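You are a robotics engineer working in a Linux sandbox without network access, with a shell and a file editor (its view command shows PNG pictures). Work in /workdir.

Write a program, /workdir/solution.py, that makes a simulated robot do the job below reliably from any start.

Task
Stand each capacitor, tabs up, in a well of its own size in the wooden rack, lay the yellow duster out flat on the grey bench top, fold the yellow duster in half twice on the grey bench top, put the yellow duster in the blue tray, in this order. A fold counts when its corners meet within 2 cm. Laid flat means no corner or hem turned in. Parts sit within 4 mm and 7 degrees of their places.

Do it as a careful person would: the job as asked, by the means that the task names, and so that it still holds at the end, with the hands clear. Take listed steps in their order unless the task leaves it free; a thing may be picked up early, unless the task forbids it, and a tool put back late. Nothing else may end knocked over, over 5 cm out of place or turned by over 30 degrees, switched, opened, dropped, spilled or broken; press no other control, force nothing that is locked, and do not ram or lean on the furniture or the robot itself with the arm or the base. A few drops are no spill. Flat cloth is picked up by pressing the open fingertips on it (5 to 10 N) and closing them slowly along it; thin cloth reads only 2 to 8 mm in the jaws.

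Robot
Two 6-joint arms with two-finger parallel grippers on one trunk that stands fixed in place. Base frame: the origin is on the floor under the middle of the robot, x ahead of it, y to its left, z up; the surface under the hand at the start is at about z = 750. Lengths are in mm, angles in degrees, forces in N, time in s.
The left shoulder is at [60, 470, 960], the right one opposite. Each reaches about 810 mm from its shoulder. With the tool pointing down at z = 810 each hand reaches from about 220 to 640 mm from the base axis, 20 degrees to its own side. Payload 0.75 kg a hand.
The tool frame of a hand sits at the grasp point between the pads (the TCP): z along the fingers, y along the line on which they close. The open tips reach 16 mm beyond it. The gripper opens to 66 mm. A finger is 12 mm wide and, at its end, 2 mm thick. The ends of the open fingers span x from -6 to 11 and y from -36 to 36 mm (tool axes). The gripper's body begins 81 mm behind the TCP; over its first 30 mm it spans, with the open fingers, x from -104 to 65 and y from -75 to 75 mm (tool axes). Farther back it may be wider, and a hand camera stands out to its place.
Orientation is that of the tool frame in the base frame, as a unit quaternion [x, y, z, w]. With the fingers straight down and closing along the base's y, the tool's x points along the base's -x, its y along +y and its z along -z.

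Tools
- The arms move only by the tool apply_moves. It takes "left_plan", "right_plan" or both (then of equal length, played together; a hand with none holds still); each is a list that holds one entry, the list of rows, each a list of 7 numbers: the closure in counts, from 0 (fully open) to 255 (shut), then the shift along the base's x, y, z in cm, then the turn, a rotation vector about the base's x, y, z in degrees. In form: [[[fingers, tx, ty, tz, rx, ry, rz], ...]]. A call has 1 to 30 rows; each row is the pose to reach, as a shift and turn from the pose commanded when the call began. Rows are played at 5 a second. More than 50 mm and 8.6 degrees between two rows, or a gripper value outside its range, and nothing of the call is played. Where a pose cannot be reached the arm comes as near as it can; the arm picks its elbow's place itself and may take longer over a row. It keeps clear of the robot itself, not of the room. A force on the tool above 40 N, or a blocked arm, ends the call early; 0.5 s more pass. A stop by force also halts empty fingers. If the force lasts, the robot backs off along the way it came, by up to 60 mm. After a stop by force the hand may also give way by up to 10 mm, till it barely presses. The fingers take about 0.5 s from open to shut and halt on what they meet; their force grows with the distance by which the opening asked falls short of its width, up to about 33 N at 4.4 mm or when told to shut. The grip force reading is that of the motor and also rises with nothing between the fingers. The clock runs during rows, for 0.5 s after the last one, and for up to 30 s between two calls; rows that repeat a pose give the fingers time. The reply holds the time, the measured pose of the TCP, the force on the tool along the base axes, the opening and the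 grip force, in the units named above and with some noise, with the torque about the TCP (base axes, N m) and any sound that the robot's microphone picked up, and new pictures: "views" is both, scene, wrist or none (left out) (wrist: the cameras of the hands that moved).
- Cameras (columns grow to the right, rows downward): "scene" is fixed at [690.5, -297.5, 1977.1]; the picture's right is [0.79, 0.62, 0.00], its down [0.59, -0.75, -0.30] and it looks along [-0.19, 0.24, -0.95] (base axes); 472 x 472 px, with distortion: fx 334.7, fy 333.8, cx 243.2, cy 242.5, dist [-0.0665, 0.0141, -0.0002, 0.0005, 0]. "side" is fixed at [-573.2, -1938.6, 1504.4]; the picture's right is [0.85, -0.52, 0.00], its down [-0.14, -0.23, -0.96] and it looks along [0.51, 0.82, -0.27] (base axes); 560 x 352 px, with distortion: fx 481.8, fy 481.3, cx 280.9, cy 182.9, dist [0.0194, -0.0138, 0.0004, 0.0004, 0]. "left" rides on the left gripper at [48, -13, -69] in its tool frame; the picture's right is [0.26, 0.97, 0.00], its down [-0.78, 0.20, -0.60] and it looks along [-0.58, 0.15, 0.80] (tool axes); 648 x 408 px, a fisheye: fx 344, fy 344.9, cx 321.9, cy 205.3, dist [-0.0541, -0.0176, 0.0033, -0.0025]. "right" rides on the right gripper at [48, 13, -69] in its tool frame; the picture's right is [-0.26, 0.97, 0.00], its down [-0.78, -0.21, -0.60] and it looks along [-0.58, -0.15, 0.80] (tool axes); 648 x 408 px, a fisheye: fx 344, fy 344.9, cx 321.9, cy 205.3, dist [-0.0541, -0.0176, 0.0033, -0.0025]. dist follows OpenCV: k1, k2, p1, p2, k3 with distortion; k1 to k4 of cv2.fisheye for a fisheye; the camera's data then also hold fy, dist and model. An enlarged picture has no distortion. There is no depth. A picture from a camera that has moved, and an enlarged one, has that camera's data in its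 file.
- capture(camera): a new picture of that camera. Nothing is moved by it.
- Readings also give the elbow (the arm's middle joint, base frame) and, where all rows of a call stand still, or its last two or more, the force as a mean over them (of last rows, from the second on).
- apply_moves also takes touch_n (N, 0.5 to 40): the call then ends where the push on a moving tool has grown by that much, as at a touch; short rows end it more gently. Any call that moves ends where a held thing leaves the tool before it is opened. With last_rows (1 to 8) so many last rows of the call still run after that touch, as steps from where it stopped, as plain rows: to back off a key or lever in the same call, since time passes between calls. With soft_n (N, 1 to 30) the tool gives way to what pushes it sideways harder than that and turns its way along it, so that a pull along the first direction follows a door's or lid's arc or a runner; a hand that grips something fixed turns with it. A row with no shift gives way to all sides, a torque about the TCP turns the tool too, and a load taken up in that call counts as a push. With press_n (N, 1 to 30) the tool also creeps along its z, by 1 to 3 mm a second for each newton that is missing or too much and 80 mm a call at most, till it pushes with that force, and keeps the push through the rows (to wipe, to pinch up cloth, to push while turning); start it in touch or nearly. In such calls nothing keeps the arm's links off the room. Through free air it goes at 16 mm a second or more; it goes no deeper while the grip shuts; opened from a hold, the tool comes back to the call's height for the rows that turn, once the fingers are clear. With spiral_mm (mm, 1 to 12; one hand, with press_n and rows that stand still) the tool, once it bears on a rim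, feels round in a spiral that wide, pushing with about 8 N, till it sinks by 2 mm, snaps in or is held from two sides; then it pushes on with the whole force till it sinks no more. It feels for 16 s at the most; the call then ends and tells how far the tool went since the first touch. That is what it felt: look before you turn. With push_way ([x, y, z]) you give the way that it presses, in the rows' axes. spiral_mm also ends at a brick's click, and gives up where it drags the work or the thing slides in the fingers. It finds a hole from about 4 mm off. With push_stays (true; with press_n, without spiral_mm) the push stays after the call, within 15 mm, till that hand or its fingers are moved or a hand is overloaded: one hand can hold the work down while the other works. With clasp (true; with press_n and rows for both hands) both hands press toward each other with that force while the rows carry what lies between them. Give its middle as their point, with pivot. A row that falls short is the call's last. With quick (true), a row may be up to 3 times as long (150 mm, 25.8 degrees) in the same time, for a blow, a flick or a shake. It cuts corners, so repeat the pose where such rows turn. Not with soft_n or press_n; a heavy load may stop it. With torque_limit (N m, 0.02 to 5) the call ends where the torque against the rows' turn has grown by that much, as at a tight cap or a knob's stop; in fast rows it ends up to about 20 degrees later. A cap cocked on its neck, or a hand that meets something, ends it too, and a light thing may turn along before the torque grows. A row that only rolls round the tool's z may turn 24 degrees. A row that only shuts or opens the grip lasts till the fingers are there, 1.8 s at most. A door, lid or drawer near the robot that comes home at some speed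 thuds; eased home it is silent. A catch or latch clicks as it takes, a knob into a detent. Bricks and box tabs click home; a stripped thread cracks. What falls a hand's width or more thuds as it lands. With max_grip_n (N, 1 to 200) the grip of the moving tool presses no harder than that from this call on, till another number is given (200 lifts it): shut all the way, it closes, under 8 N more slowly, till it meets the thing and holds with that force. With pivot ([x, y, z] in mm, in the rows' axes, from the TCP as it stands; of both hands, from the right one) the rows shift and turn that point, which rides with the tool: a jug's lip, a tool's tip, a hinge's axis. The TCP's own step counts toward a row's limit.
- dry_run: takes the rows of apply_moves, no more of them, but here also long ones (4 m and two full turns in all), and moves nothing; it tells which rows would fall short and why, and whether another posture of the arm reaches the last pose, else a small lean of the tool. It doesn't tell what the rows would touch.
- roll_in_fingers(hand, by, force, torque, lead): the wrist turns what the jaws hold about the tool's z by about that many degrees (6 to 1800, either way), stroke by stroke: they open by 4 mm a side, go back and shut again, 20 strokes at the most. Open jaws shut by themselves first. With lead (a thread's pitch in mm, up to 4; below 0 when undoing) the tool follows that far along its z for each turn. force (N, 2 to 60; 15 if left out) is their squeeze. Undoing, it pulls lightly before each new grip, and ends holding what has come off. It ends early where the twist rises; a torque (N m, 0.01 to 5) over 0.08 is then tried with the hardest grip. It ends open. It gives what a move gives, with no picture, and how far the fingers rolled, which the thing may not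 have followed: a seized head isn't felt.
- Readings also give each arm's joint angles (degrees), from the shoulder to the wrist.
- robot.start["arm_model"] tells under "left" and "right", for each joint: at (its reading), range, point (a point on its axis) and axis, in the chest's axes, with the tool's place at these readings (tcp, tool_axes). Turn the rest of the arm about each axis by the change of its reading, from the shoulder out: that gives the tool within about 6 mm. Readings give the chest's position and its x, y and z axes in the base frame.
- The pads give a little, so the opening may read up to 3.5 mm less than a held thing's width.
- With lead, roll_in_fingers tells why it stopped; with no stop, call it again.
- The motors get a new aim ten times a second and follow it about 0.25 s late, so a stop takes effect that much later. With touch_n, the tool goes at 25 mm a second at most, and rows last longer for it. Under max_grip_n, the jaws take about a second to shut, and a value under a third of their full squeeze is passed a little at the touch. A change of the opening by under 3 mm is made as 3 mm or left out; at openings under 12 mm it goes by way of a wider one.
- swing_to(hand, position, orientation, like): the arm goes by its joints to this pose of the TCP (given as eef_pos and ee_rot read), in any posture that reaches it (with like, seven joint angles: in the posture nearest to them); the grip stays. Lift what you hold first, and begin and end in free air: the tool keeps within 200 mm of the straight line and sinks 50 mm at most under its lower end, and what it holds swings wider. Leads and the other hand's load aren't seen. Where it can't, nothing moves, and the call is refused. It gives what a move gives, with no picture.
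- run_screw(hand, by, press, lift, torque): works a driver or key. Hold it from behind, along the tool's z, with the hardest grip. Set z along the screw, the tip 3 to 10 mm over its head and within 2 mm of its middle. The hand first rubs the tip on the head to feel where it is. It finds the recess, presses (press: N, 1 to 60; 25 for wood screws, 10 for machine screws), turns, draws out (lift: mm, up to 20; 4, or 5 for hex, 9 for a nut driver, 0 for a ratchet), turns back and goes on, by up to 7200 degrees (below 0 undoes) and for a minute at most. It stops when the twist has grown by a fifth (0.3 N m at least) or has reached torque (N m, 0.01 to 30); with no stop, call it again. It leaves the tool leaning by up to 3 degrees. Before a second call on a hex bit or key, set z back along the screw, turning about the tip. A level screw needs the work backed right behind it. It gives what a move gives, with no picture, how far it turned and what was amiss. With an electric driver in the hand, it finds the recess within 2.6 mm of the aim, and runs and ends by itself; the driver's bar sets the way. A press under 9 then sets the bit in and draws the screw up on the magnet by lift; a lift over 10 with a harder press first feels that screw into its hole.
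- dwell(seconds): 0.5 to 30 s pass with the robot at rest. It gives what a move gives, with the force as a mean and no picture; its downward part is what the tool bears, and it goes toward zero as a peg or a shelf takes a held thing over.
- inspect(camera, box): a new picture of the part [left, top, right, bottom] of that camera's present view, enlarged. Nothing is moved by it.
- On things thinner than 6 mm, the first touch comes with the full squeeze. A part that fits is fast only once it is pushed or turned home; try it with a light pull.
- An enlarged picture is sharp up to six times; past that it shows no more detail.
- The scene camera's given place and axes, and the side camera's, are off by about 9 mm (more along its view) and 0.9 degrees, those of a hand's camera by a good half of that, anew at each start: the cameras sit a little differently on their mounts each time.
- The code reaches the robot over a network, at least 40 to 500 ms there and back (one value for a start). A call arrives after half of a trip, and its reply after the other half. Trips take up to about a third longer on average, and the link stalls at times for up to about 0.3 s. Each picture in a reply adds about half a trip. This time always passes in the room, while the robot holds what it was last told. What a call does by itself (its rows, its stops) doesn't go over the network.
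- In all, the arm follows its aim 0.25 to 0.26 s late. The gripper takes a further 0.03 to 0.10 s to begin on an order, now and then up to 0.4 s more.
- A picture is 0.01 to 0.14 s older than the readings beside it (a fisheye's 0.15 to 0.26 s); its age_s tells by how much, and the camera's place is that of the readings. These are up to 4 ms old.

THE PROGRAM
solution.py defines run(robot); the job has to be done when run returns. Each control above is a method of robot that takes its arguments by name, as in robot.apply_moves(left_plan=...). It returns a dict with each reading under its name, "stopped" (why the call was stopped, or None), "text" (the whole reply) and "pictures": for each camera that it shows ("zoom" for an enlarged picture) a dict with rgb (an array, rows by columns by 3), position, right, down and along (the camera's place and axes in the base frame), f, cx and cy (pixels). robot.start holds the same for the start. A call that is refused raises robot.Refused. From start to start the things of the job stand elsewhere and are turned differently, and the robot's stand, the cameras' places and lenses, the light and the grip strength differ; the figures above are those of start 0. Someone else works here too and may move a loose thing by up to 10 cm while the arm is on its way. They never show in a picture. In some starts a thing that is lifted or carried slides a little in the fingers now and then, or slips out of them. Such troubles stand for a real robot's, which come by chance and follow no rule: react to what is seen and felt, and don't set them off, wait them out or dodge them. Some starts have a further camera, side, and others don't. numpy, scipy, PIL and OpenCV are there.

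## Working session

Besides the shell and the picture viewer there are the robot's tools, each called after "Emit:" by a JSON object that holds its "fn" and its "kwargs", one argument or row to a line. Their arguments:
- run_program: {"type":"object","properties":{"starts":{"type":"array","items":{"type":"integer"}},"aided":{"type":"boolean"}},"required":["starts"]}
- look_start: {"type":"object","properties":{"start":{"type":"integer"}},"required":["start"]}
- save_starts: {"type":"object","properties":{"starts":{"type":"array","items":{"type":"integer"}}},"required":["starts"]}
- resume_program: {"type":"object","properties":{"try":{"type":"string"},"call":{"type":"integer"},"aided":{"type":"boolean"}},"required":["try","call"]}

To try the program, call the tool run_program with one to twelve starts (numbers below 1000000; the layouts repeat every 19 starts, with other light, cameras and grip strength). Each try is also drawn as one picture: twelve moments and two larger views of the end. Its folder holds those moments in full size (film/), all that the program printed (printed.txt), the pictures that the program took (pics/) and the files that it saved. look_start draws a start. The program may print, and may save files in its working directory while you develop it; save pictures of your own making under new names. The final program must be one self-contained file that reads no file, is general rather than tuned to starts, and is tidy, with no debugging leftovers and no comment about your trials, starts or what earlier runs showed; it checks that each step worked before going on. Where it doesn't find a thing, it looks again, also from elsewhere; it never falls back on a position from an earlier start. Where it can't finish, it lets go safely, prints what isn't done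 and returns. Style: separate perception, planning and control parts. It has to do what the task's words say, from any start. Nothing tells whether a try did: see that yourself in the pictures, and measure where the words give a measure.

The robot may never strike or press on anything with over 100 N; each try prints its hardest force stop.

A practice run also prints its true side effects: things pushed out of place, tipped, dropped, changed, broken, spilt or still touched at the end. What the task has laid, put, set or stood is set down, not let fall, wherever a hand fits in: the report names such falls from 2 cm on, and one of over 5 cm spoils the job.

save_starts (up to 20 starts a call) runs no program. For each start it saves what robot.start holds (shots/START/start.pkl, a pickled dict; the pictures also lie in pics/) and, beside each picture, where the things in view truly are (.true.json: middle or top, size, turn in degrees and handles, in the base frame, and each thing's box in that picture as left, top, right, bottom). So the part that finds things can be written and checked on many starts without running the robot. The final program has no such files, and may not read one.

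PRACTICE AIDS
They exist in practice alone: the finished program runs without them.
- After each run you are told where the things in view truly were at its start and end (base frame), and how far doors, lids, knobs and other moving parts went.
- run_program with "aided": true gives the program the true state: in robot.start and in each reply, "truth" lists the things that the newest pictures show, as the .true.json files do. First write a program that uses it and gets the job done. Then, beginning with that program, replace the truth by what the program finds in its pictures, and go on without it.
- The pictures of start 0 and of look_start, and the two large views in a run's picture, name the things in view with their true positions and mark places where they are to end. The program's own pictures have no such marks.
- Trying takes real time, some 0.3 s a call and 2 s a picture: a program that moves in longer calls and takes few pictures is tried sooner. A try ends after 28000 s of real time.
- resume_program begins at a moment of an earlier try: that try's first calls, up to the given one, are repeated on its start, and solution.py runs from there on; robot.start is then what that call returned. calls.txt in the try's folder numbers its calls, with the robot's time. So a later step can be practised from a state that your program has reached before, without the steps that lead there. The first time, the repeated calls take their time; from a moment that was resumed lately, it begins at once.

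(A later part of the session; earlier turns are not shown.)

```bash
cd /workdir; cat src/m_folding.py src/z_run.py; cat src/l_spreading.py
```

```text
# ======================================================================================================
# The job: folding the duster, and putting it away
# ======================================================================================================

FOLDED_Z = CLOTH_Z + 7.0
TWO_LAYERS = (2.85, 9.0)                     # how far apart the fingers stay on a ridge that holds both layers
RIDGE_SLACK = 25.0                           # the width that a ridge takes up: enough for steep flanks, too little to topple


def aim_as_planned(rig, room, plan, lies_right):
    """Sees that the duster lies right and takes the hands over their places, anew if it is moved meanwhile."""
    for _ in range(4):
        footprint = look_afresh(rig, room)
        if not lies_right(footprint):
            raise Trouble('its outline is not as it should be')
        touches = plan(room, rig.arms, footprint)
        if aim(rig, touches, footprint):
            return touches, footprint
    raise Trouble('the hands do not see the duster where it should be')


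def aim_inside_edge(rig, room, touch, inward, depth):
    """The touch, moved to this depth inside the edge that the hand's camera sees below it."""
    return moved_to(room, touch, edge_near(rig.look(touch.arm), touch.point, inward) + depth * inward)


def fold_away(rig, room):
    """Lifts the duster by the middles of its long edges, and lays the halves down together, away from the robot."""
    touches, _ = aim_as_planned(rig, room, first_fold_touches, lies_flat)
    rise, lay = first_fold_routes(room, touches)
    pinch_up(rig, touches, 9)
    carry_duster(rig, rise, 110)
    carry_duster(rig, lay, 110)
    release(rig, *rig.arms)


def raise_ridge(rig, room):
    """Pushes a ridge up along the second fold's line, in short strokes so that the lower layer follows; gives the footprint."""
    touches, footprint = aim_as_planned(rig, room, second_fold_touches, lies_halved)
    width, wanted = footprint.near_width(), RIDGE_SLACK
    for _ in range(4):
        press_on(rig, touches, (8, 6))
        closing = min(wanted + 1, 23) * np.array([0.2, 0.4, 0.6, 0.8, 1, 1, 1])
        slide_along(rig, touches, [1] * len(closing), (8, 6), [touch.opening for touch in touches] - closing[:, None])
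        lift_off(rig, *rig.arms)
        footprint = look_afresh(rig, room)
        wanted = RIDGE_SLACK - width + footprint.near_width()
        if wanted < 5:
            return footprint
        touches = second_fold_touches(room, rig.arms, footprint)
        aim(rig, touches, footprint)
    raise Trouble('its lower layer does not rise')


def grip_ridge(rig, room, footprint):
    """Shuts the fingers on both ends of the ridge, where its flanks are steepest; gives the grips, or None if they miss a layer."""
    crease, edge = ridge_touches(room, rig.arms, footprint)
    hover(rig, [crease, edge])
    touches = crease, aim_inside_edge(rig, room, edge, edge.way, 10.0)
    rig.move({touch.arm: [touch.pose(30), touch.pose(11.5)] for touch in touches}, speed=60)
    rig.grip({edge.arm: 0.0}, 8)             # this end comes first, as a grip at the crease may draw it away
    if not TWO_LAYERS[0] < edge.arm.opening < TWO_LAYERS[1]:
        return release(rig, *rig.arms)
    rig.grip({crease.arm: 0.0}, 8)
    return touches


def flatten_ridge(rig, room):
    for _ in range(3):
        footprint = look_afresh(rig, room)
        if footprint.near_width() > DUSTER_SIZE[1] - 3:
            return
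        drag(rig, stretching_touches(room, rig.arms, footprint))


def fold_rightward(rig, room):
    """Lifts the halved duster by the line that halves it again, lays it down toward the tray, and draws its layers straight.

    Fingers that shut on two flat layers may take up only the upper one, so they shut on a ridge that runs through both.
    """
    for again in range(3):
        if again:
            flatten_ridge(rig, room)
        touches = grip_ridge(rig, room, raise_ridge(rig, room))
        if touches is not None:
            rise, lay = second_fold_routes(room, touches)
            carry_duster(rig, {touch.arm: [touch.pose(25)] for touch in touches}, 30)
            carry_duster(rig, rise, 110)
            carry_duster(rig, lay, 100)
            return release(rig, *rig.arms)
    raise Trouble('the fingers miss its lower layer')


def draw_into_tray(rig, room):
    """Draws the folded duster into the tray; if it slips from the fingers on the way, it is gripped again."""
    arm, footprint = rig.right, look_afresh(rig, room, FOLDED_Z)
    if not lies_quartered(footprint):
        raise Trouble('its outline is not as it should be')
    for _ in range(4):
        try:
            touch = crease_touch(room, arm, footprint)
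            hover(rig, [touch])
            touch = aim_inside_edge(rig, room, touch, touch.left, touch.opening / 2 - 4)
            route = tray_route(room, touch)
            pinch_up(rig, [touch], 4)
            carry_duster(rig, {arm: route}, 110)
            release(rig, arm)
        except Trouble as trouble:
            if holds_cloth(arm):
                raise
            print(f'Gripping the folded duster again: {trouble}.')
            release(rig, arm)
        footprint = look_afresh(rig, room, FOLDED_Z + TRAY_FLOOR_Z - BENCH_Z)
        if not lies_quartered(footprint):
            raise Trouble('it has come unfolded')
        if room.in_tray(footprint.points, margin=4).all():
            return
    raise Trouble('it does not come to lie in the tray')


def fold_and_stow(rig, room):
    """Lays the duster out, folds it twice and puts it in the tray; if it comes out wrong, all that is done anew."""
    for _ in range(12):
        lay_out_flat(rig, room)
        try:
            fold_away(rig, room)
            fold_rightward(rig, room)
            return draw_into_tray(rig, room)
        except Trouble as trouble:
            print(f'Laying the duster out anew: {trouble}.')
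    raise Trouble('the duster does not fold neatly')


# ======================================================================================================
# The whole job
# ======================================================================================================

def let_go_safely(rig, room):
    """Sets down what the hands hold, and takes them clear."""
    try:
        put_down(rig, room)
        stand_back(rig)
    except Trouble as trouble:
        print(f'The hands stay where they are: {trouble}.')


def run(robot):
    rig, room = Rig(robot), None
    undone = ['standing the capacitors in their wells', 'laying out, folding and stowing the duster']
    try:
        room, views = survey(rig)
        rack_capacitors(rig, room, views)
        del undone[0]
        fold_and_stow(rig, room)
        print('The job is done.')
    except Trouble as trouble:
        print(f'Stopping: {trouble}. Not done: {"; ".join(undone)}.')
        if room is not None:
            let_go_safely(rig, room)


# ======================================================================================================
# The job: looking at the duster, and what the fingers do on it
# ======================================================================================================

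def look_at_duster(rig, room, level=CLOTH_Z, view=None):
    """The duster's footprint from the scene camera; the hands' cameras fill in what their arms hide."""
    def masked(view, hidden):
        return view, hidden | view.covered_by(np.vstack([rack_points(room.rack, 2), at_height(rack_points(room.rack, 2), BENCH_Z)]))

    view = view or rig.overview()
    whole = Footprint([masked(view, hidden_by_arms(rig, view))], Grid(at_level(room.bench, level), BENCH_SIZE + (60, 0), 3.0))
    if not whole.cloth.any():
        raise Trouble('the duster is not in sight')
    low, high = whole.points.min(0) - 45, whole.points.max(0) + 45
    grid = Grid(make_pose((low + high) / 2), high - low, 1.0)
    view = rig.overview(np.vstack(whole.outlines)[:, None] + circle(25, 8)[0])
    pictures = [masked(view, hidden_by_arms(rig, view))]
    footprint = Footprint(pictures, grid)
    if len(footprint.unseen_border()) > 20:
        footprint = Footprint(pictures + [masked(*hand_view(rig, arm)) for arm in rig.arms], grid)
    return footprint


def holds_cloth(arm):
    return arm.closure == closure_for(0) and arm.opening > 0.9


def check_holds(*arms):
    if not all(holds_cloth(arm) for arm in arms):
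        raise Trouble('the duster is not in the fingers')


def carry_duster(rig, routes, speed=150.0):
    rig.move(routes, speed=speed, spin=40.0, free=False)
    check_holds(*routes)


def high_pose(arm, pose, height=TRAVEL_Z):
    """The pose above this one from which an empty hand passes over everything."""
    tip = carry(pose, TIP)
    if tip[2] >= height and ease_of(arm.model, pose) > 3:
        return pose
    high = within_reach(arm.model, at_height(tip, max(height, tip[2])), pose[:3, :3])
    return pose if high is None else high


def go_empty(rig, goals):
    """Takes empty hands to these poses, over the things on the bench."""
    rig.move({arm: [high_pose(arm, arm.pose), *joint_route(arm, high_pose(arm, arm.pose), high_pose(arm, pose)), pose]
              for arm, pose in goals.items()}, speed=220.0, spin=55.0)


def stand_back(rig, *arms):
    for arm in arms or rig.arms:
        arm.closure = min(arm.closure, closure_for(30))
    go_empty(rig, {arm: arm.rest for arm in arms or rig.arms})


def look_afresh(rig, room, level=CLOTH_Z):
    """Takes the hands out of the way, follows the tray and the rack if these have been moved, and finds the duster."""
    stand_back(rig)
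    view = rig.overview()
    follow_furniture(rig, room, view)
    return look_at_duster(rig, room, level, view)


def hover(rig, touches):
    for touch in touches:
        touch.arm.closure = closure_for(touch.opening)
    go_empty(rig, {touch.arm: touch.hover() for touch in touches})


def aim(rig, touches, footprint, window=80):
    """Takes the hands over their places, and corrects these by their own cameras; tells if the duster is still there."""
    hover(rig, touches)
    drifts = [footprint.drift(*hand_view(rig, touch.arm), touch.point, window) for touch in touches]
    seen = [drift for drift in drifts if drift is not None]
    for touch, drift in zip(touches, drifts if seen else ()):
        touch.shift(seen[0] if drift is None else drift)
    return bool(seen)


def press_on(rig, touches, force):
    rig.move({touch.arm: [touch.pose(15), touch.pose(4)] for touch in touches}, speed=80, free=False)
    rig.press({touch.arm: [touch.pose()] * 3 for touch in touches}, force)


def slide_along(rig, touches, shares, force, openings=None):
    return rig.press({touch.arm: [touch.pose(0, share) for share in shares] for touch in touches}, force, openings)


def gather(rig, touches, force):
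    """Closes the pressed fingertips slowly along the duster, and eases the push so that they shut on the pleats."""
    rows = np.outer(np.linspace(1, 0, 9)[1:], [touch.opening for touch in touches])
    for _ in range(4):                       # a call ends early when the cloth gives way between the fingers
        rows = rows[min(len(rows) - 1, np.sum(rows.max(1) > max(touch.arm.opening for touch in touches) - 2)):]
        if not slide_along(rig, touches, ramp(-rows[:, 0], -touches[0].opening, -18), force, rows)['stopped']:
            break
    for lighter in (2, -1):
        slide_along(rig, touches, [1] * 3, lighter)


def pinch_up(rig, touches, force):
    """Gathers a pleat in each hand, and lifts the pleats a little."""
    press_on(rig, touches, force)
    gather(rig, touches, force)
    carry_duster(rig, {touch.arm: [touch.pose(12, 1)] for touch in touches}, speed=30)


def pinchers(rig, touches, force):
    """Tries to pinch up pleats; gives the hands that have got one, and opens the others."""
    with suppress(Trouble):
        pinch_up(rig, touches, force)
    for touch in touches:
        if not holds_cloth(touch.arm):
            release(rig, touch.arm)
    return [touch.arm for touch in touches if holds_cloth(touch.arm)]


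def lift_off(rig, *arms):
    routes = {arm: [high_pose(arm, shifted(arm.pose, 22 * (UP - arm.pose[:3, 2])), 0.0)] for arm in arms}
    for _ in range(3):
        with suppress(Slip):                 # the cloth is meant to stay behind
            return rig.move(routes, speed=100, free=False)


def open_pleats(rig, touches):
    """Sets the pleats down, and opens the pressed fingers to draw them flat."""
    press_on(rig, touches, 4)
    opening = touches[0].opening
    slide_along(rig, touches, np.r_[np.linspace(0, 1, 7)[1:], 1, 1], 4, np.r_[np.linspace(8, opening, 6)[1:], [opening] * 3])
    rig.press({touch.arm: [touch.arm.pose] * 2 for touch in touches}, 0)
    lift_off(rig, *(touch.arm for touch in touches))


def drag(rig, touches):
    """Slides the duster along under the pressed fingertips."""
    hover(rig, touches)
    press_on(rig, touches, 2)
    rows = int(max(np.linalg.norm(touch.slide) for touch in touches) / 9) + 2
    slide_along(rig, touches, np.r_[np.linspace(0, 1, rows)[1:], 1, 1], 2)
    lift_off(rig, *(touch.arm for touch in touches))


def release(rig, *arms):
    rig.grip({arm: 30.0 for arm in arms})
    lift_off(rig, *arms)


# ======================================================================================================
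# The job: laying the duster out flat
# ======================================================================================================

PATIENCE = 3000.0                            # in s: after this time the duster is not taken up again


def hang_up(rig, room, arm, yaw):
    """Lifts the duster by one hand till it hangs free, while the other one makes ready below."""
    other, pose = rig.other(arm), hanging_pose(room, arm, yaw)
    other.closure = 0.0
    start = high_pose(arm, arm.pose, 900.0)
    carry_duster(rig, {arm: [start, *joint_route(arm, start, pose)]}, speed=180)
    go_empty(rig, {other: side_views(room, other, arm.tip - 430 * UP)[0]})


def look_at_hang(rig, room, holder):
    """The free hand looks at the hanging duster from several sides; gives its silhouettes and its lowest tip."""
    arm, tip = rig.other(holder), holder.tip - 430 * UP
    for _ in range(2):
        silhouettes, poses = [], side_views(room, arm, tip)
        for pose in min((poses, poses[::-1]), key=lambda order: separation(order[0], arm.pose)[1]):
            rig.go(arm, pose, speed=200, spin=45)
            silhouettes.append(Silhouette(*hand_view(rig, arm), holder.tip))
        tip, former = lowest_tip(silhouettes, holder.tip), tip
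        if tip[2] < former[2] + 60:
            break
    return silhouettes, tip


def take_lowest_corner(rig, room, holder, hanging_yaws):
    """The free hand grips the corner that hangs lowest; if that hangs broadside on, or is missed, the duster is turned."""
    arm = rig.other(holder)
    for turns, hanging_yaw in enumerate(hanging_yaws):
        if turns:
            carry_duster(rig, {holder: joint_route(holder, holder.pose, hanging_pose(room, holder, hanging_yaw))})
        grip = lowest_grip(room, arm, *look_at_hang(rig, room, holder))
        if grip is None:
            continue
        width, point, yaw = grip
        if turns == 0 and width > 28 and yaw < 75:
            continue
        rig.go(arm, level_hand(arm, point, 100, yaw), speed=200, spin=45)
        rig.go(arm, level_hand(arm, point, -5, yaw), speed=90)
        rig.grip({arm: 0.0})
        if arm.opening > 1.15:               # on less, the fingers have just the tip and will lose it
            return
        arm.closure = 0.0
        rig.go(arm, level_hand(arm, point, 130, yaw))
    raise Trouble('the fingers miss the lowest corner')


def hold_level(rig, room, holder, x, z, yaws, lean):
    """Brings the two hands, one above the other, to the same height, with the duster just slack between them."""
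    arms, middle = rig.arms, lane(room)[1] + 20
    span = 0.93 * np.linalg.norm(holder.tip - rig.other(holder).tip)
    height = (z + (rig.left.tip[2] + rig.right.tip[2]) / 2) / 2 + 20
    half_way = {arm: np.r_[x - 40, middle + arm.sign * 0.35 * span, height + (0.33 if arm is holder else -0.33) * span,
                           -75 * arm.sign, 0.4 * lean + 51] for arm in arms}
    stops = [[np.r_[arm.tip, degrees_of(arm.pose[:3, 2]), 85] for arm in arms], [half_way[arm] for arm in arms],
             [np.r_[x, middle + arm.sign * span / 2, z, yaw, lean] for arm, yaw in zip(arms, yaws)]]
    carry_duster(rig, pair_routes(room, arms, stops))
    return span


def hold_by_diagonal(rig, room, holder, hanging_yaws):
    """Passes the duster from hand to hand till they hold opposite corners; gives the upper hand, and how often it was passed."""
    for passes in range(5):
        hang_up(rig, room, holder, hanging_yaws[0])
        take_lowest_corner(rig, room, holder, hanging_yaws)
        if np.linalg.norm(rig.left.tip - rig.right.tip) > 0.78 * np.hypot(*DUSTER_SIZE):
            return holder, passes
        hold_level(rig, room, holder, lane(room)[0] + 140, SWINGING_Z, (-55, 55), 80)
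        rig.grip({holder: FULL_OPENING})
        rig.go(holder, shifted(holder.pose, (0, 120 * holder.sign, 30)))
        holder = rig.other(holder)
    raise Trouble('the duster does not hang out')


def lay_from_diagonal(rig, room, holder, keeper):
    """Lays the duster down as two triangles whose tips trail."""
    near, middle = lane(room)
    yaws = [(ANCHOR_YAW if arm is keeper else -55) * arm.sign for arm in rig.arms]
    span = hold_level(rig, room, holder, near + 220, 1060.0, yaws, 35)
    right = middle - (235 if keeper is rig.left else 205)
    path = ((220, 1060, 35), (345, 1015, 40), (320, 955, 32), (200, 880, 20), (100, 815, 10), (30, 775, 5))
    carry_duster(rig, pair_routes(room, rig.arms, [
        [(near + x, right + span, z, yaws[0], lean), (near + x, right, max(z, OVER_TRAY_Z), yaws[1], lean)] for x, z, lean in path]))


def release_beside_tray(rig, room, arm):
    """Lets a corner go, but not over the tray, on which it might catch; a hand that holds on near by goes along."""
    aside = lane(room)[1] - 95 - arm.tip[1]
    if holds_cloth(arm) and aside > 0:
        movers = [each for each in filter(holds_cloth, rig.arms) if flat_distance(each.tip, arm.tip) < 330]
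        carry_duster(rig, {each: [shifted(each.pose, (20, aside, 50 * (len(movers) - 1)))] for each in movers})
    release(rig, arm)


def pinch_apex(rig, room, keeper):
    """One hand goes over to a triangle's tip while the other one keeps the duster from sliding off the bench; gives the first, or None."""
    for last_try in (False, True):
        footprint = look_at_duster(rig, room)
        touch = apex_touch(room, rig.arms, footprint, filter(holds_cloth, rig.arms), keeper)
        if touch is None:
            break
        anchor = rig.other(touch.arm)
        if holds_cloth(touch.arm):
            release_beside_tray(rig, room, touch.arm)
            if anchor is not keeper:
                carry_duster(rig, {anchor: single_route(room, anchor, [np.r_[anchor.tip, ANCHOR_YAW * anchor.sign, 5]])})
        if (aim(rig, [touch], footprint) or last_try) and pinchers(rig, [touch], 7):
            return touch.arm
        stand_back(rig, touch.arm)
    return None


def raise_edge(rig, room):
    """Lifts the duster by the short edge between the hands till it hangs free."""
    (near, middle), (left, right) = lane(room), rig.arms
    centre, yaw = (left.tip + right.tip) / 2, degrees_of(left.tip - right.tip) - 90
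    start = [np.r_[arm.tip + 30 * UP, degrees_of(arm.pose[:3, 1]) - 90, 25] for arm in rig.arms]
    stops = [start, abreast(*centre[:2], 880, 35, 0.7 * yaw), abreast(near + 140, middle, 1060, 55, 0.1 * yaw),
             abreast(near + 12, middle, 1150, 70)]
    carry_duster(rig, pair_routes(room, rig.arms, stops))


def lay_away(rig, room):
    """Lays the hanging duster out away from the robot, after a stroke over the bench that unrolls its free corners.

    The hem comes down as near to the robot as can be, if possible before the bench, so that it is dragged to its place.
    """
    near, middle = lane(room)

    def along(*path):
        return pair_routes(room, rig.arms, [abreast(x, middle, z, lean) for x, z, lean in path])

    start = STAND_FRONT + 26
    hang, dip = (start, 1150, 68), np.clip(room.front - start, 0, 35)
    carry_duster(rig, along((near + 12, 1150, 70), (near + 30, 1110, 70), (near + 110, 1050, 70), (near + 330, 1030, 70),
                            (near + 300, 1100, 72), (near + 240, 1150, 72), hang), 200)
    touches = far_edge_touches(room, rig.arms)
    end = touches[0].point[0]
    carry_duster(rig, along(hang, (start, 1149 - dip, 68), (start + 10, 1118 - dip, 68), (start + 40, 1080 - dip, 68),
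                            (end - 170, 945, 60), (end - 45, 810, 42), (end - 10, 775, 38)), 130)
    open_pleats(rig, touches)
    footprint = look_afresh(rig, room)
    for _ in range(3):
        drag(rig, smoothing_touches(room, rig.arms, footprint))
        footprint = look_afresh(rig, room)
        if overhang(room, footprint) < 2:
            break
    return footprint


def take_by_short_edge(rig, room, holder, neat):
    """Gets from a grip anywhere on the duster to a pleat in each hand, at the two ends of a short edge.

    Only a `neat` pleat, one that was pinched on a flat corner, lets that corner lie flat again, so it takes two such;
    the hand that has the first one is the keeper.
    """
    idle_lays = 0
    for lays in range(5):
        stand_back(rig, rig.other(holder))
        holder, passes = hold_by_diagonal(rig, room, holder, np.roll(HANGING_YAWS, min(0, 1 - lays)))
        keeper = holder if neat and passes == 0 else None
        lay_from_diagonal(rig, room, holder, keeper)
        pincher = pinch_apex(rig, room, keeper)
        if pincher is not None and rig.other(pincher) is keeper:
            return
        idle_lays = 0 if pincher else idle_lays + 1
        holder = pincher or max(rig.arms, key=lambda arm: (holds_cloth(arm), arm is keeper))
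        neat = holder in (pincher, keeper)
        release_beside_tray(rig, room, rig.other(holder))
        if idle_lays == 2:
            break
    raise Trouble('the duster does not open out')


def take_up(rig, room, footprint, corners):
    """Gets a short edge into the hands, beginning with these touches on flat corners if there are any."""
    if corners and not aim(rig, corners, footprint):
        raise Trouble('it is not where it was')
    touches = corners or [first_touch(room, rig.arms, footprint)]
    if not corners:
        hover(rig, touches)
    holders = pinchers(rig, touches, 7 if corners else 10)
    if not holders:
        raise Trouble('the fingers miss it')
    if room.in_tray(footprint.points).mean() > 0.5:
        carry_duster(rig, {arm: [high_pose(arm, arm.pose, 1150.0)] for arm in holders})
    if len(holders) == 1:
        take_by_short_edge(rig, room, holders[0], neat=bool(corners))


def put_down(rig, room):
    """Lets the duster down on the bench anyhow, if a hand holds it."""
    holder = max(filter(holds_cloth, rig.arms), key=lambda arm: arm.tip[2], default=None)
    if holder is not None:
        other, (near, middle), sign = rig.other(holder), lane(room), holder.sign
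        rig.grip({other: FULL_OPENING})
        stand_back(rig, other)
        route = single_route(room, holder, [(near + 240, middle - 70 * sign, 1220, -50 * sign, 60),
                                            (near + 45, middle + 100 * sign, 775, -50 * sign, 10)])
        start = high_pose(holder, holder.pose, 900.0)
        rig.move({holder: [start, *joint_route(holder, start, route[0]), *route]}, free=False)
        release(rig, holder)


def lay_out_flat(rig, room):
    """Lays the duster out till it lies flat; if only its near end is amiss, it is taken up again by its far corners."""
    footprint, relays = None, 0
    for _ in range(14):
        try:
            if footprint is None:
                put_down(rig, room)
                footprint = look_afresh(rig, room)
            if lies_flat(footprint):
                return
            if rig.time > PATIENCE:
                break
            corners = far_corner_touches(room, rig.arms, footprint)[:2 if relays < 2 else 1]
            relays = relays + 1 if len(corners) == 2 else 0
            take_up(rig, room, footprint, corners)
            raise_edge(rig, room)
            footprint = lay_away(rig, room)
        except Trouble as trouble:
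            print(f'Taking the duster up anew: {trouble}.')
            footprint = None
    raise Trouble('the duster does not lie flat')
```

```bash
cd /workdir; cat src/e_duster.py; sed -n 1,140p src/g_planning.py
```

```text
# ======================================================================================================
# Perception: the duster
# ======================================================================================================

def stripe_colour(rgb):
    return ramp(-shares(rgb)[0], -0.8, -0.6)


def cloth_pattern(rgb):
    return np.stack([cloth_colour(rgb), cloth_colour(rgb) * stripe_colour(rgb)], -1)


@dataclass(eq=False)
class Corner:
    """A corner of the duster's outline."""
    point: np.ndarray
    sides: np.ndarray                        # the two directions that lead away from it
    likeness: float                          # of the pattern to that at a true corner
    blunt: float                             # how much of its tip is missing

    @property
    def inward(self):
        return unit(self.sides.sum(0))

    @property
    def true(self):
        return self.likeness > 0.6


class Footprint:
    """The duster as it lies on a level, from pictures and their masks; each picture fills in what those before it hide."""

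    def __init__(self, pictures, grid):
        self.grid, self.seen = grid, np.zeros(grid.points.shape[:2], bool)
        self.rgb = np.full(grid.points.shape, GREY, np.float32)
        for view, hidden in pictures:
            new = (view.sample(grid.points, ~hidden) > 0.99) & ~self.seen
            self.rgb[new] = view.sample(grid.points, smooth(view.rgb, 0.5))[new]
            self.seen |= new
        cloth = cv2.morphologyEx((cloth_colour(self.rgb) > 0.5).astype(np.uint8), cv2.MORPH_OPEN, np.ones((3, 3)))
        contours = [each for each in cv2.findContours(cloth, cv2.RETR_EXTERNAL, cv2.CHAIN_APPROX_NONE)[0]
                    if cv2.contourArea(each) * grid.step ** 2 > 600 and self._yellow_within(each)]
        self.cloth = cv2.drawContours(np.zeros_like(cloth), contours, -1, 1, cv2.FILLED) > 0
        self.outlines = [grid.point(each[:, 0]) for each in contours]

    def _yellow_within(self, contour):
        inside = cv2.drawContours(np.zeros(self.seen.shape, np.uint8), [contour], -1, 1, cv2.FILLED) > 0
        return np.mean(blueness(self.rgb[inside]) < -0.42) > 0.2

    @property
    def points(self):
        return self.grid.points[self.cloth]

    @property
    def area(self):
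        return self.cloth.sum() * self.grid.step ** 2

    def value(self, image, points):
        return values_at(image, self.grid.cell(points), 0.0)

    def depth(self):
        """How far each cell lies inside the outline."""
        return cv2.distanceTransform(self.cloth.astype(np.uint8), cv2.DIST_L2, 3) * self.grid.step

    def unseen_border(self):
        """Points of the outline at which the duster may go on out of sight."""
        points = np.vstack(self.outlines + [np.zeros((0, 3))])
        return points[self.value(cv2.erode(self.seen.astype(np.uint8), np.ones((5, 5)), borderValue=0), points) < 0.5]

    def _likeness(self, point, sides):
        u, v = np.meshgrid(np.arange(2.0, 64.0), np.arange(2.0, 64.0))
        points = point + u[..., None] * sides[0] + v[..., None] * sides[1]
        shown = self.value(self.cloth, points) > 0.99
        if shown.mean() < 0.6:
            return 0.0
        stripes = self.value(stripe_colour(self.rgb), points)[shown]
        patterns = [smooth(((u + a) % CHECK < STRIPE) | ((v + b) % CHECK < STRIPE), 2.0)[shown]
                    for a, b in itertools.product((0, STRIPE), repeat=2)]
        return max(unit(stripes - stripes.mean()) @ unit(pattern - pattern.mean()) for pattern in patterns)

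    def _corner_at(self, line, index):
        reach = np.linalg.norm(line - line[index], axis=1)
        arms = []
        for way in (-1, 1):
            run = (index + way * np.arange(min(len(line), int(60 / self.grid.step)))) % len(line)
            run = run[:np.argmax(np.r_[reach[run], np.inf] > 32)]
            points = line[run[reach[run] > 6]]
            if len(points) < 8:
                return None
            _, spread, axes = np.linalg.svd(points - points.mean(0), full_matrices=False)
            if spread[1] > 1.3 * np.sqrt(len(points)) or self.value(self.seen, points + 3 * unit(line[index] - line.mean(0))).mean() < 0.6:
                return None
            arms.append((points.mean(0), axes[0] * np.sign(axes[0] @ (points.mean(0) - line[index]))))
        (first, first_way), (second, second_way) = arms
        if abs(first_way @ second_way) > 0.45:
            return None
        sides = np.array([first_way, second_way])
        point = first + first_way * np.linalg.solve((sides * [[1], [-1]]).T[:2], (second - first)[:2])[0]
        blunt = flat_distance(line, point).min()
        if blunt > 9 or self.value(self.cloth, (point + 15 * sides.sum(0))[None])[0] < 0.5:
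            return None
        return Corner(point, sides, self._likeness(point, sides), blunt)

    def corners(self):
        """The outline's square corners, the truest first."""
        found, span = [], int(20 / self.grid.step)
        for line in self.outlines:
            sharpness = np.sum(unit(np.roll(line, span, 0) - line) * unit(np.roll(line, -span, 0) - line), 1)
            for index in np.argsort(-sharpness):
                if sharpness[index] < -0.6:
                    break
                if sharpness[index] >= sharpness.take(np.arange(index - span // 2, index + span // 2), mode='wrap').max():
                    corner = self._corner_at(line, index)
                    if corner is not None and all(flat_distance(corner.point, other.point) > 10 for other in found):
                        found.append(corner)
        return sorted(found, key=lambda corner: -corner.likeness)

    def rectangle(self, size, tolerance):
        """Four points round the outline, if that is a whole rectangle of this size, its long side first; else None."""
        corners = [corner.point for corner in self.corners() if corner.blunt < 0.55 * tolerance]
        for points in itertools.combinations(corners, 4):
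            points = np.array(sorted(points, key=lambda point: bearing(point - np.mean(points, 0))))
            points = np.roll(points, int(flat_distance(points[0], points[1]) < flat_distance(points[1], points[2])), 0)
            lengths = flat_distance(points, np.roll(points, -1, 0))
            sides = outline(points, 4, 0)[0]
            if (np.abs(lengths - np.tile(size, 2)).max() < tolerance
                    and cKDTree(np.vstack(self.outlines)).query(sides)[0].max() < tolerance):
                return points
        return None

    def frame(self):
        """The pose and the size of the least rectangle round the duster; its x is the side that points most ahead."""
        (x, y), size, angle = cv2.minAreaRect(self.points[:, :2].astype(np.float32))
        pose = level_pose(x, y, self.grid.pose[2, 3], wrapped(np.radians(angle), np.pi / 2))
        return pose, np.ptp(carry(inverse(pose), self.points), axis=0)[:2]

    def chord(self, point, way):
        """The two points at which the line through `point` leaves the duster, the one behind first."""
        strip = Grid(level_pose(*point, bearing(way)), (900, 16), 1.0)
        along = strip.local[0, self.value(self.cloth, strip.points).mean(0) > 0.5, 0]
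        if len(along) == 0:
            raise Trouble('the duster is not whole in the picture')
        return point + np.outer(along[[0, -1]], way)

    def near_width(self):
        """The duster's width just inside its near edge."""
        pose, size = self.frame()
        return flat_distance(*self.chord(pose[:3, 3] + (24 - size[0] / 2) * pose[:3, 0], pose[:3, 1]))

    def halving_points(self, way, insets):
        """The line that halves the duster across `way`: its points this far inside the right edge and the left one."""
        across = np.cross(UP, way)
        ends = self.chord(self.frame()[0][:3, 3], across)
        return [self.chord(end + (inset + 10) * inward, way).mean(0) - 10 * inward
                for end, inset, inward in zip(ends, insets, (across, -across))]

    def follows(self, point, way):
        """How well the stripes round `point` run along and across `way`, from -1 to 1."""
        patch = Grid(level_pose(*point, bearing(way)), (70, 70), 1.0)
        across, along = np.gradient(smooth(self.value(stripe_colour(self.rgb), patch.points), 1.5))
        slopes = along + 1j * across
        return np.cos(np.angle(np.sum(slopes ** 4 / (np.abs(slopes) ** 2 + 1e-9))))

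    def drift(self, view, hidden, point, window):
        """By how much a close view shows the duster shifted near `point`; None if it shows something else there."""
        near, wide = (Grid(make_pose(at_height(point, self.grid.pose[2, 3])), (size, size), 1.0) for size in (window, window + 30))
        shown = (view.sample(near.points, ~hidden) > 0.99).astype(np.float32)
        known = smooth(cloth_pattern(self.value(self.rgb, wide.points)), 1.2)
        seen = smooth(cloth_pattern(view.sample(near.points, smooth(view.rgb, 1.0))), 1.2)
        costs = cv2.matchTemplate(known, seen, cv2.TM_SQDIFF, mask=shown) / max(shown.sum(), 1.0)
        cost, _, cell, _ = cv2.minMaxLoc(costs)
        shift = np.r_[wide.half - near.half - cell, 0.0]
        return shift if cost < 0.07 and np.abs(shift).max() < 14 else None


def edge_near(view, point, way):
    """Where a close view shows the duster beginning along `way` from `point`."""
    strip = Grid(level_pose(*point, bearing(way)), (90, 40), 0.5)
    cloth = ndimage.binary_opening(cloth_colour(view.sample(strip.points, smooth(view.rgb, 0.7))) > 0.4, np.ones((1, 6)))
    rows = cloth.any(1) & ~cloth[:, 0]
    if rows.mean() < 0.5:
        raise Trouble('its edge is not where it should be')
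    return point + np.percentile(strip.local[0, cloth[rows].argmax(1), 0], 15) * way


class Silhouette:
    """The duster that hangs from `top`, as a camera beside its lower end sees it."""

    def __init__(self, view, hidden, top):
        warmth = -blueness(smooth(view.rgb, 0.8))
        parts, _ = ndimage.label((warmth > np.clip(np.median(warmth), -0.05, 0.08) + 0.16) & ~hidden)
        self.origin, self.rays = view.position, view.rays(np.argwhere(parts)[:, ::-1])
        self.way = unit(at_height(top - self.origin, 0.0))
        self.left = np.cross(UP, self.way)
        aside, up = self._passing(top)
        labels, below = parts[parts > 0], (np.abs(aside) < 90) & (up > -400) & (up < 0)
        if below.sum() < 200:
            raise Trouble('the hanging duster is not in sight')
        self.rays = self.rays[labels == np.bincount(labels[below]).argmax()]

    def _passing(self, point):
        """How far to the left of `point`, and how far above it, each ray passes."""
        spots = self.origin - point + self.rays * (self.way @ (point - self.origin) / np.maximum(self.rays @ self.way, 0.05))[:, None]
        return spots @ self.left, spots[:, 2]

    def tips(self, near):
        """The rays to the few lowest tips of the outline."""
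        aside, up = self._passing(near)
        order = np.argsort(up)
        rim = order[np.unique(np.round(aside[order] / 3), return_index=True)[1]]
        tips = rim[up[rim] == ndimage.minimum_filter1d(up[rim], 9)]
        return self.rays[tips[np.argsort(up[tips])[:4]]]

    def section(self, point):
        """How far to the left of `point` the nearest part at its height begins and ends."""
        aside, up = self._passing(point)
        aside = np.sort(aside[np.abs(up) < np.abs(up).min() + 5])
        run = min(np.split(aside, np.flatnonzero(np.diff(aside) > 4) + 1), key=lambda run: np.abs(run).min())
        return run[[0, -1]]


def lowest_tip(silhouettes, top):
    """The lowest point on which several silhouettes agree."""
    origins = np.array([each.origin for each in silhouettes])
    tips = [crossing(origins, np.array(rays)) for rays in itertools.product(*(each.tips(top) for each in silhouettes))]
    return min(tips, key=lambda tip: tip[0][2] + 8 * max(0.0, tip[1] - 3) + 2 * max(0.0, flat_distance(tip[0], top) - 110))[0]


def place_above_tip(silhouettes, tip, height):
    """A point of the hanging duster at this height, as near to its lowest tip as there is room for the fingers."""
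    point, sides, asides = at_height(tip, height), np.array([each.left for each in silhouettes]), []
    for each in silhouettes:
        ends = each.section(point)
        asides.append(np.clip(np.clip(0, *ends) + np.array([-18, 18]), *ends).mean())
    return point + np.linalg.solve(sides.T @ sides + 0.1 * np.eye(3), sides.T @ asides)


def lies_flat(footprint):
    """Whether the duster lies open with its length ahead, and with no corner or hem turned in."""
    points = footprint.rectangle(DUSTER_SIZE, 10)
    return points is not None and abs(unit(points[1] - points[0])[0]) > 0.96


def is_oblong(footprint, least, most, fill):
    """Whether the rectangle round the duster has a size within these limits, and is filled by at least this share."""
    size = footprint.frame()[1]
    return bool(np.all((size > least) & (size < most))) and footprint.area > fill * size.prod()


def lies_halved(footprint):
    """A layer that lies askew makes the outline larger and breaks its corners, and a hem that is turned in makes it smaller."""
    return is_oblong(footprint, DUSTER_SIZE / (2, 1) - 7, DUSTER_SIZE / (2, 1) + 14, 0.965) and len(footprint.corners()) >= 4


def lies_quartered(footprint):
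    return is_oblong(footprint, DUSTER_SIZE / 2 - 8, DUSTER_SIZE / 2 + 16, 0.94)


# ======================================================================================================
# Planning: what is in the way, and poses that keep clear of it
# ======================================================================================================

STAND_FRONT, STAND_TOP_Z = 178.0, 832.0      # the robot's own stand


def box_surface(low, high, spacing):
    axes = [np.linspace(a, b, int((b - a) / spacing) + 2) for a, b in zip(low, high)]
    points = np.stack(np.meshgrid(*axes), -1).reshape(-1, 3)
    return points[np.any(np.isclose(points, low) | np.isclose(points, high), 1)]


def finger_points(opening):
    """Points on the two fingers, in the tool frame."""
    depth, across, face, side = (part.ravel() for part in np.meshgrid(
        [16, 8, 0, -10, -20, -32, -45, -60], np.linspace(-1, 1, 5), [0, 1], [-1, 1]))
    width, thickness = np.interp(depth, (-45, 16), (23, 7)), np.interp(depth, (-45, 16), (18, 3))
    return np.stack([2 + across * width, side * (opening / 2 + face * thickness), depth], 1)


HAND_BODY = np.vstack([box_surface(low, high, 18) for low, high in (
    ((-26, -76, -110), (26, 76, -64)), ((28, -34, -100), (68, 34, -55)),
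    ((-116, -25, -140), (-60, 25, -84)), ((-42, -42, -225), (42, 42, -110)))])


def hand_points(opening):
    return np.vstack([finger_points(opening), HAND_BODY])


def distance_to_block(points, top, size, wall=np.inf):
    """From a block that stands on the bench, or from its walls; `top` is the pose of the middle of its upper face."""
    local = carry(inverse(top), points)
    across = outside(np.abs(local[:, :2]) - size[:2] / 2)
    return outside(np.c_[np.maximum(across, -wall - across), local[:, 2]])


@dataclass
class Room:
    """What is known of the things on the bench."""
    bench: np.ndarray = None
    card: np.ndarray = None
    tray: np.ndarray = None
    rack: np.ndarray = None
    capacitors: list = field(default_factory=list)
    tray_wall: float = np.inf                # the tray counts as solid unless a hand is meant to go into it

    @property
    def front(self):
        """The x of the bench's near edge."""
        return self.bench[0, 3] - BENCH_SIZE[0] / 2

    @property
    def wall(self):
        return self.bench[1, 3] + BENCH_SIZE[1] / 2 + WALL_GAP

    def well_floor(self, well):
        return carry(self.rack, WELLS[well][1]) - WELL_DEPTH * UP

    def free_wells(self, kind):
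        """The wells of this size that no capacitor fills or covers."""
        return [well for well, (size, _) in enumerate(WELLS) if size == kind and all(
            each.distances(self.well_floor(well)[None] + (WELL_DEPTH + 15) * UP)[0] > kind.radius + 2 for each in self.capacitors)]

    def all_seated(self):
        return sum(each.well is not None for each in self.capacitors) == len(WELLS)

    def loose_capacitors(self):
        return [each for each in self.capacitors if each.well is None]

    def neighbours(self, foot, but):
        """The capacitors that may be in the way of a hand that comes down on `foot`, the nearest first."""
        near = [each for each in self.capacitors if each is not but and flat_distance(each.middle, foot) < 125]
        return sorted(near, key=lambda each: flat_distance(each.middle, foot))

    def place_rack(self, pose):
        self.rack = pose
        for each in self.capacitors:
            if each.well is not None:
                each.pose = make_pose(self.well_floor(each.well))

    def with_open_tray(self):
        return replace(self, tray_wall=10.0)

    def in_tray(self, points, margin=0.0):
        return within(carry(inverse(self.tray), points), TRAY_SIZE, -margin)

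    def over_rack(self, points):
        return within(carry(inverse(self.rack), points), RACK_SIZE)

    def open_bench(self, points):
        """Which points lie on the bench, but not under the rack or the card."""
        return (within(carry(inverse(self.bench), points), BENCH_SIZE, 5) & (self.furniture_gaps(points) > WALL_GAP - 5)
                & ~within(carry(inverse(self.rack), points), RACK_SIZE, 5))

    def furniture_gaps(self, points):
        """Each point's distance from the wall, the robot's stand and the instruction card."""
        gaps = np.minimum(self.wall - points[:, 1], outside(np.c_[points[:, 0] - STAND_FRONT, points[:, 2] - STAND_TOP_Z]))
        if self.card is not None:
            local = carry(inverse(self.card), points)
            front = local @ unit((-CARD_SIZE[2], 0, CARD_RIDGE))
            gaps = np.minimum(gaps, outside(np.c_[front, np.abs(local[:, 1]) - CARD_SIZE[1] / 2]))
        return gaps

    def thing_gaps(self, points, spared=()):
        """Each point's distance from the rack, the tray and the capacitors, but for those `spared`."""
        gaps = [distance_to_block(points, *block) for block in ((self.rack, RACK_SIZE), (self.tray, TRAY_SIZE, self.tray_wall))
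                if block[0] is not None]
        gaps += [each.distances(points) for each in self.capacitors if each not in spared]
        return np.min(gaps + [np.full(len(points), np.inf)], 0)

    def clearance(self, pose, opening=FULL_OPENING, spared=()):
        """How near a hand comes to anything; the furniture's place is less sure, so it counts as nearer."""
        points = carry(pose, hand_points(opening))
        return min(self.furniture_gaps(points).min() - 8, self.thing_gaps(points, spared).min(),
                   carry(pose, HAND_BODY)[:, 2].min() - BENCH_Z)


def ease_of(model, pose):
    """How many degrees the arm is from a limit, from full stretch or from a straight wrist at this pose."""
    joints = model.joints_for(pose)
    if joints is None:
        return -1.0
    return float(np.degrees(min(model.chain.margin(joints), joints[2] - np.radians(12), joints[4] - np.radians(6))))


def viewing_pose(model, target, axes, distance, ahead=14.0):
    """The pose from which the hand's camera sees `target` so many degrees ahead of the fingers' direction."""
    way = np.array([-np.sin(np.radians(ahead)), 0.0, np.cos(np.radians(ahead))])
    return make_pose(target - axes @ (model.seat[:3, 3] * (1, 0, 1) + distance * way), axes)


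# Yaw, lean, roll, the camera's distance, and how far ahead of the fingers the rack appears.
SURVEY_STAGES = (
    ('left', ((-25, -3, 0, 420, 42), (0, -5, 0, 420, 42), (30, -3, 0, 420, 42), (65, 10, 0, 390, 38))),
    ('left', ((35, 25, 10, 290, 14), (30, 5, -22, 270, 14), (0, 3, 0, 270, 14), (-30, 5, 18, 270, 14), (-15, 28, 0, 290, 14),
              (5, 12, 0, 290, 30))),
    ('right', ((65, 25, 0, 470, 30), (85, 10, 0, 480, 42), (45, 22, 22, 480, 36), (70, 32, -20, 560, 34),
```

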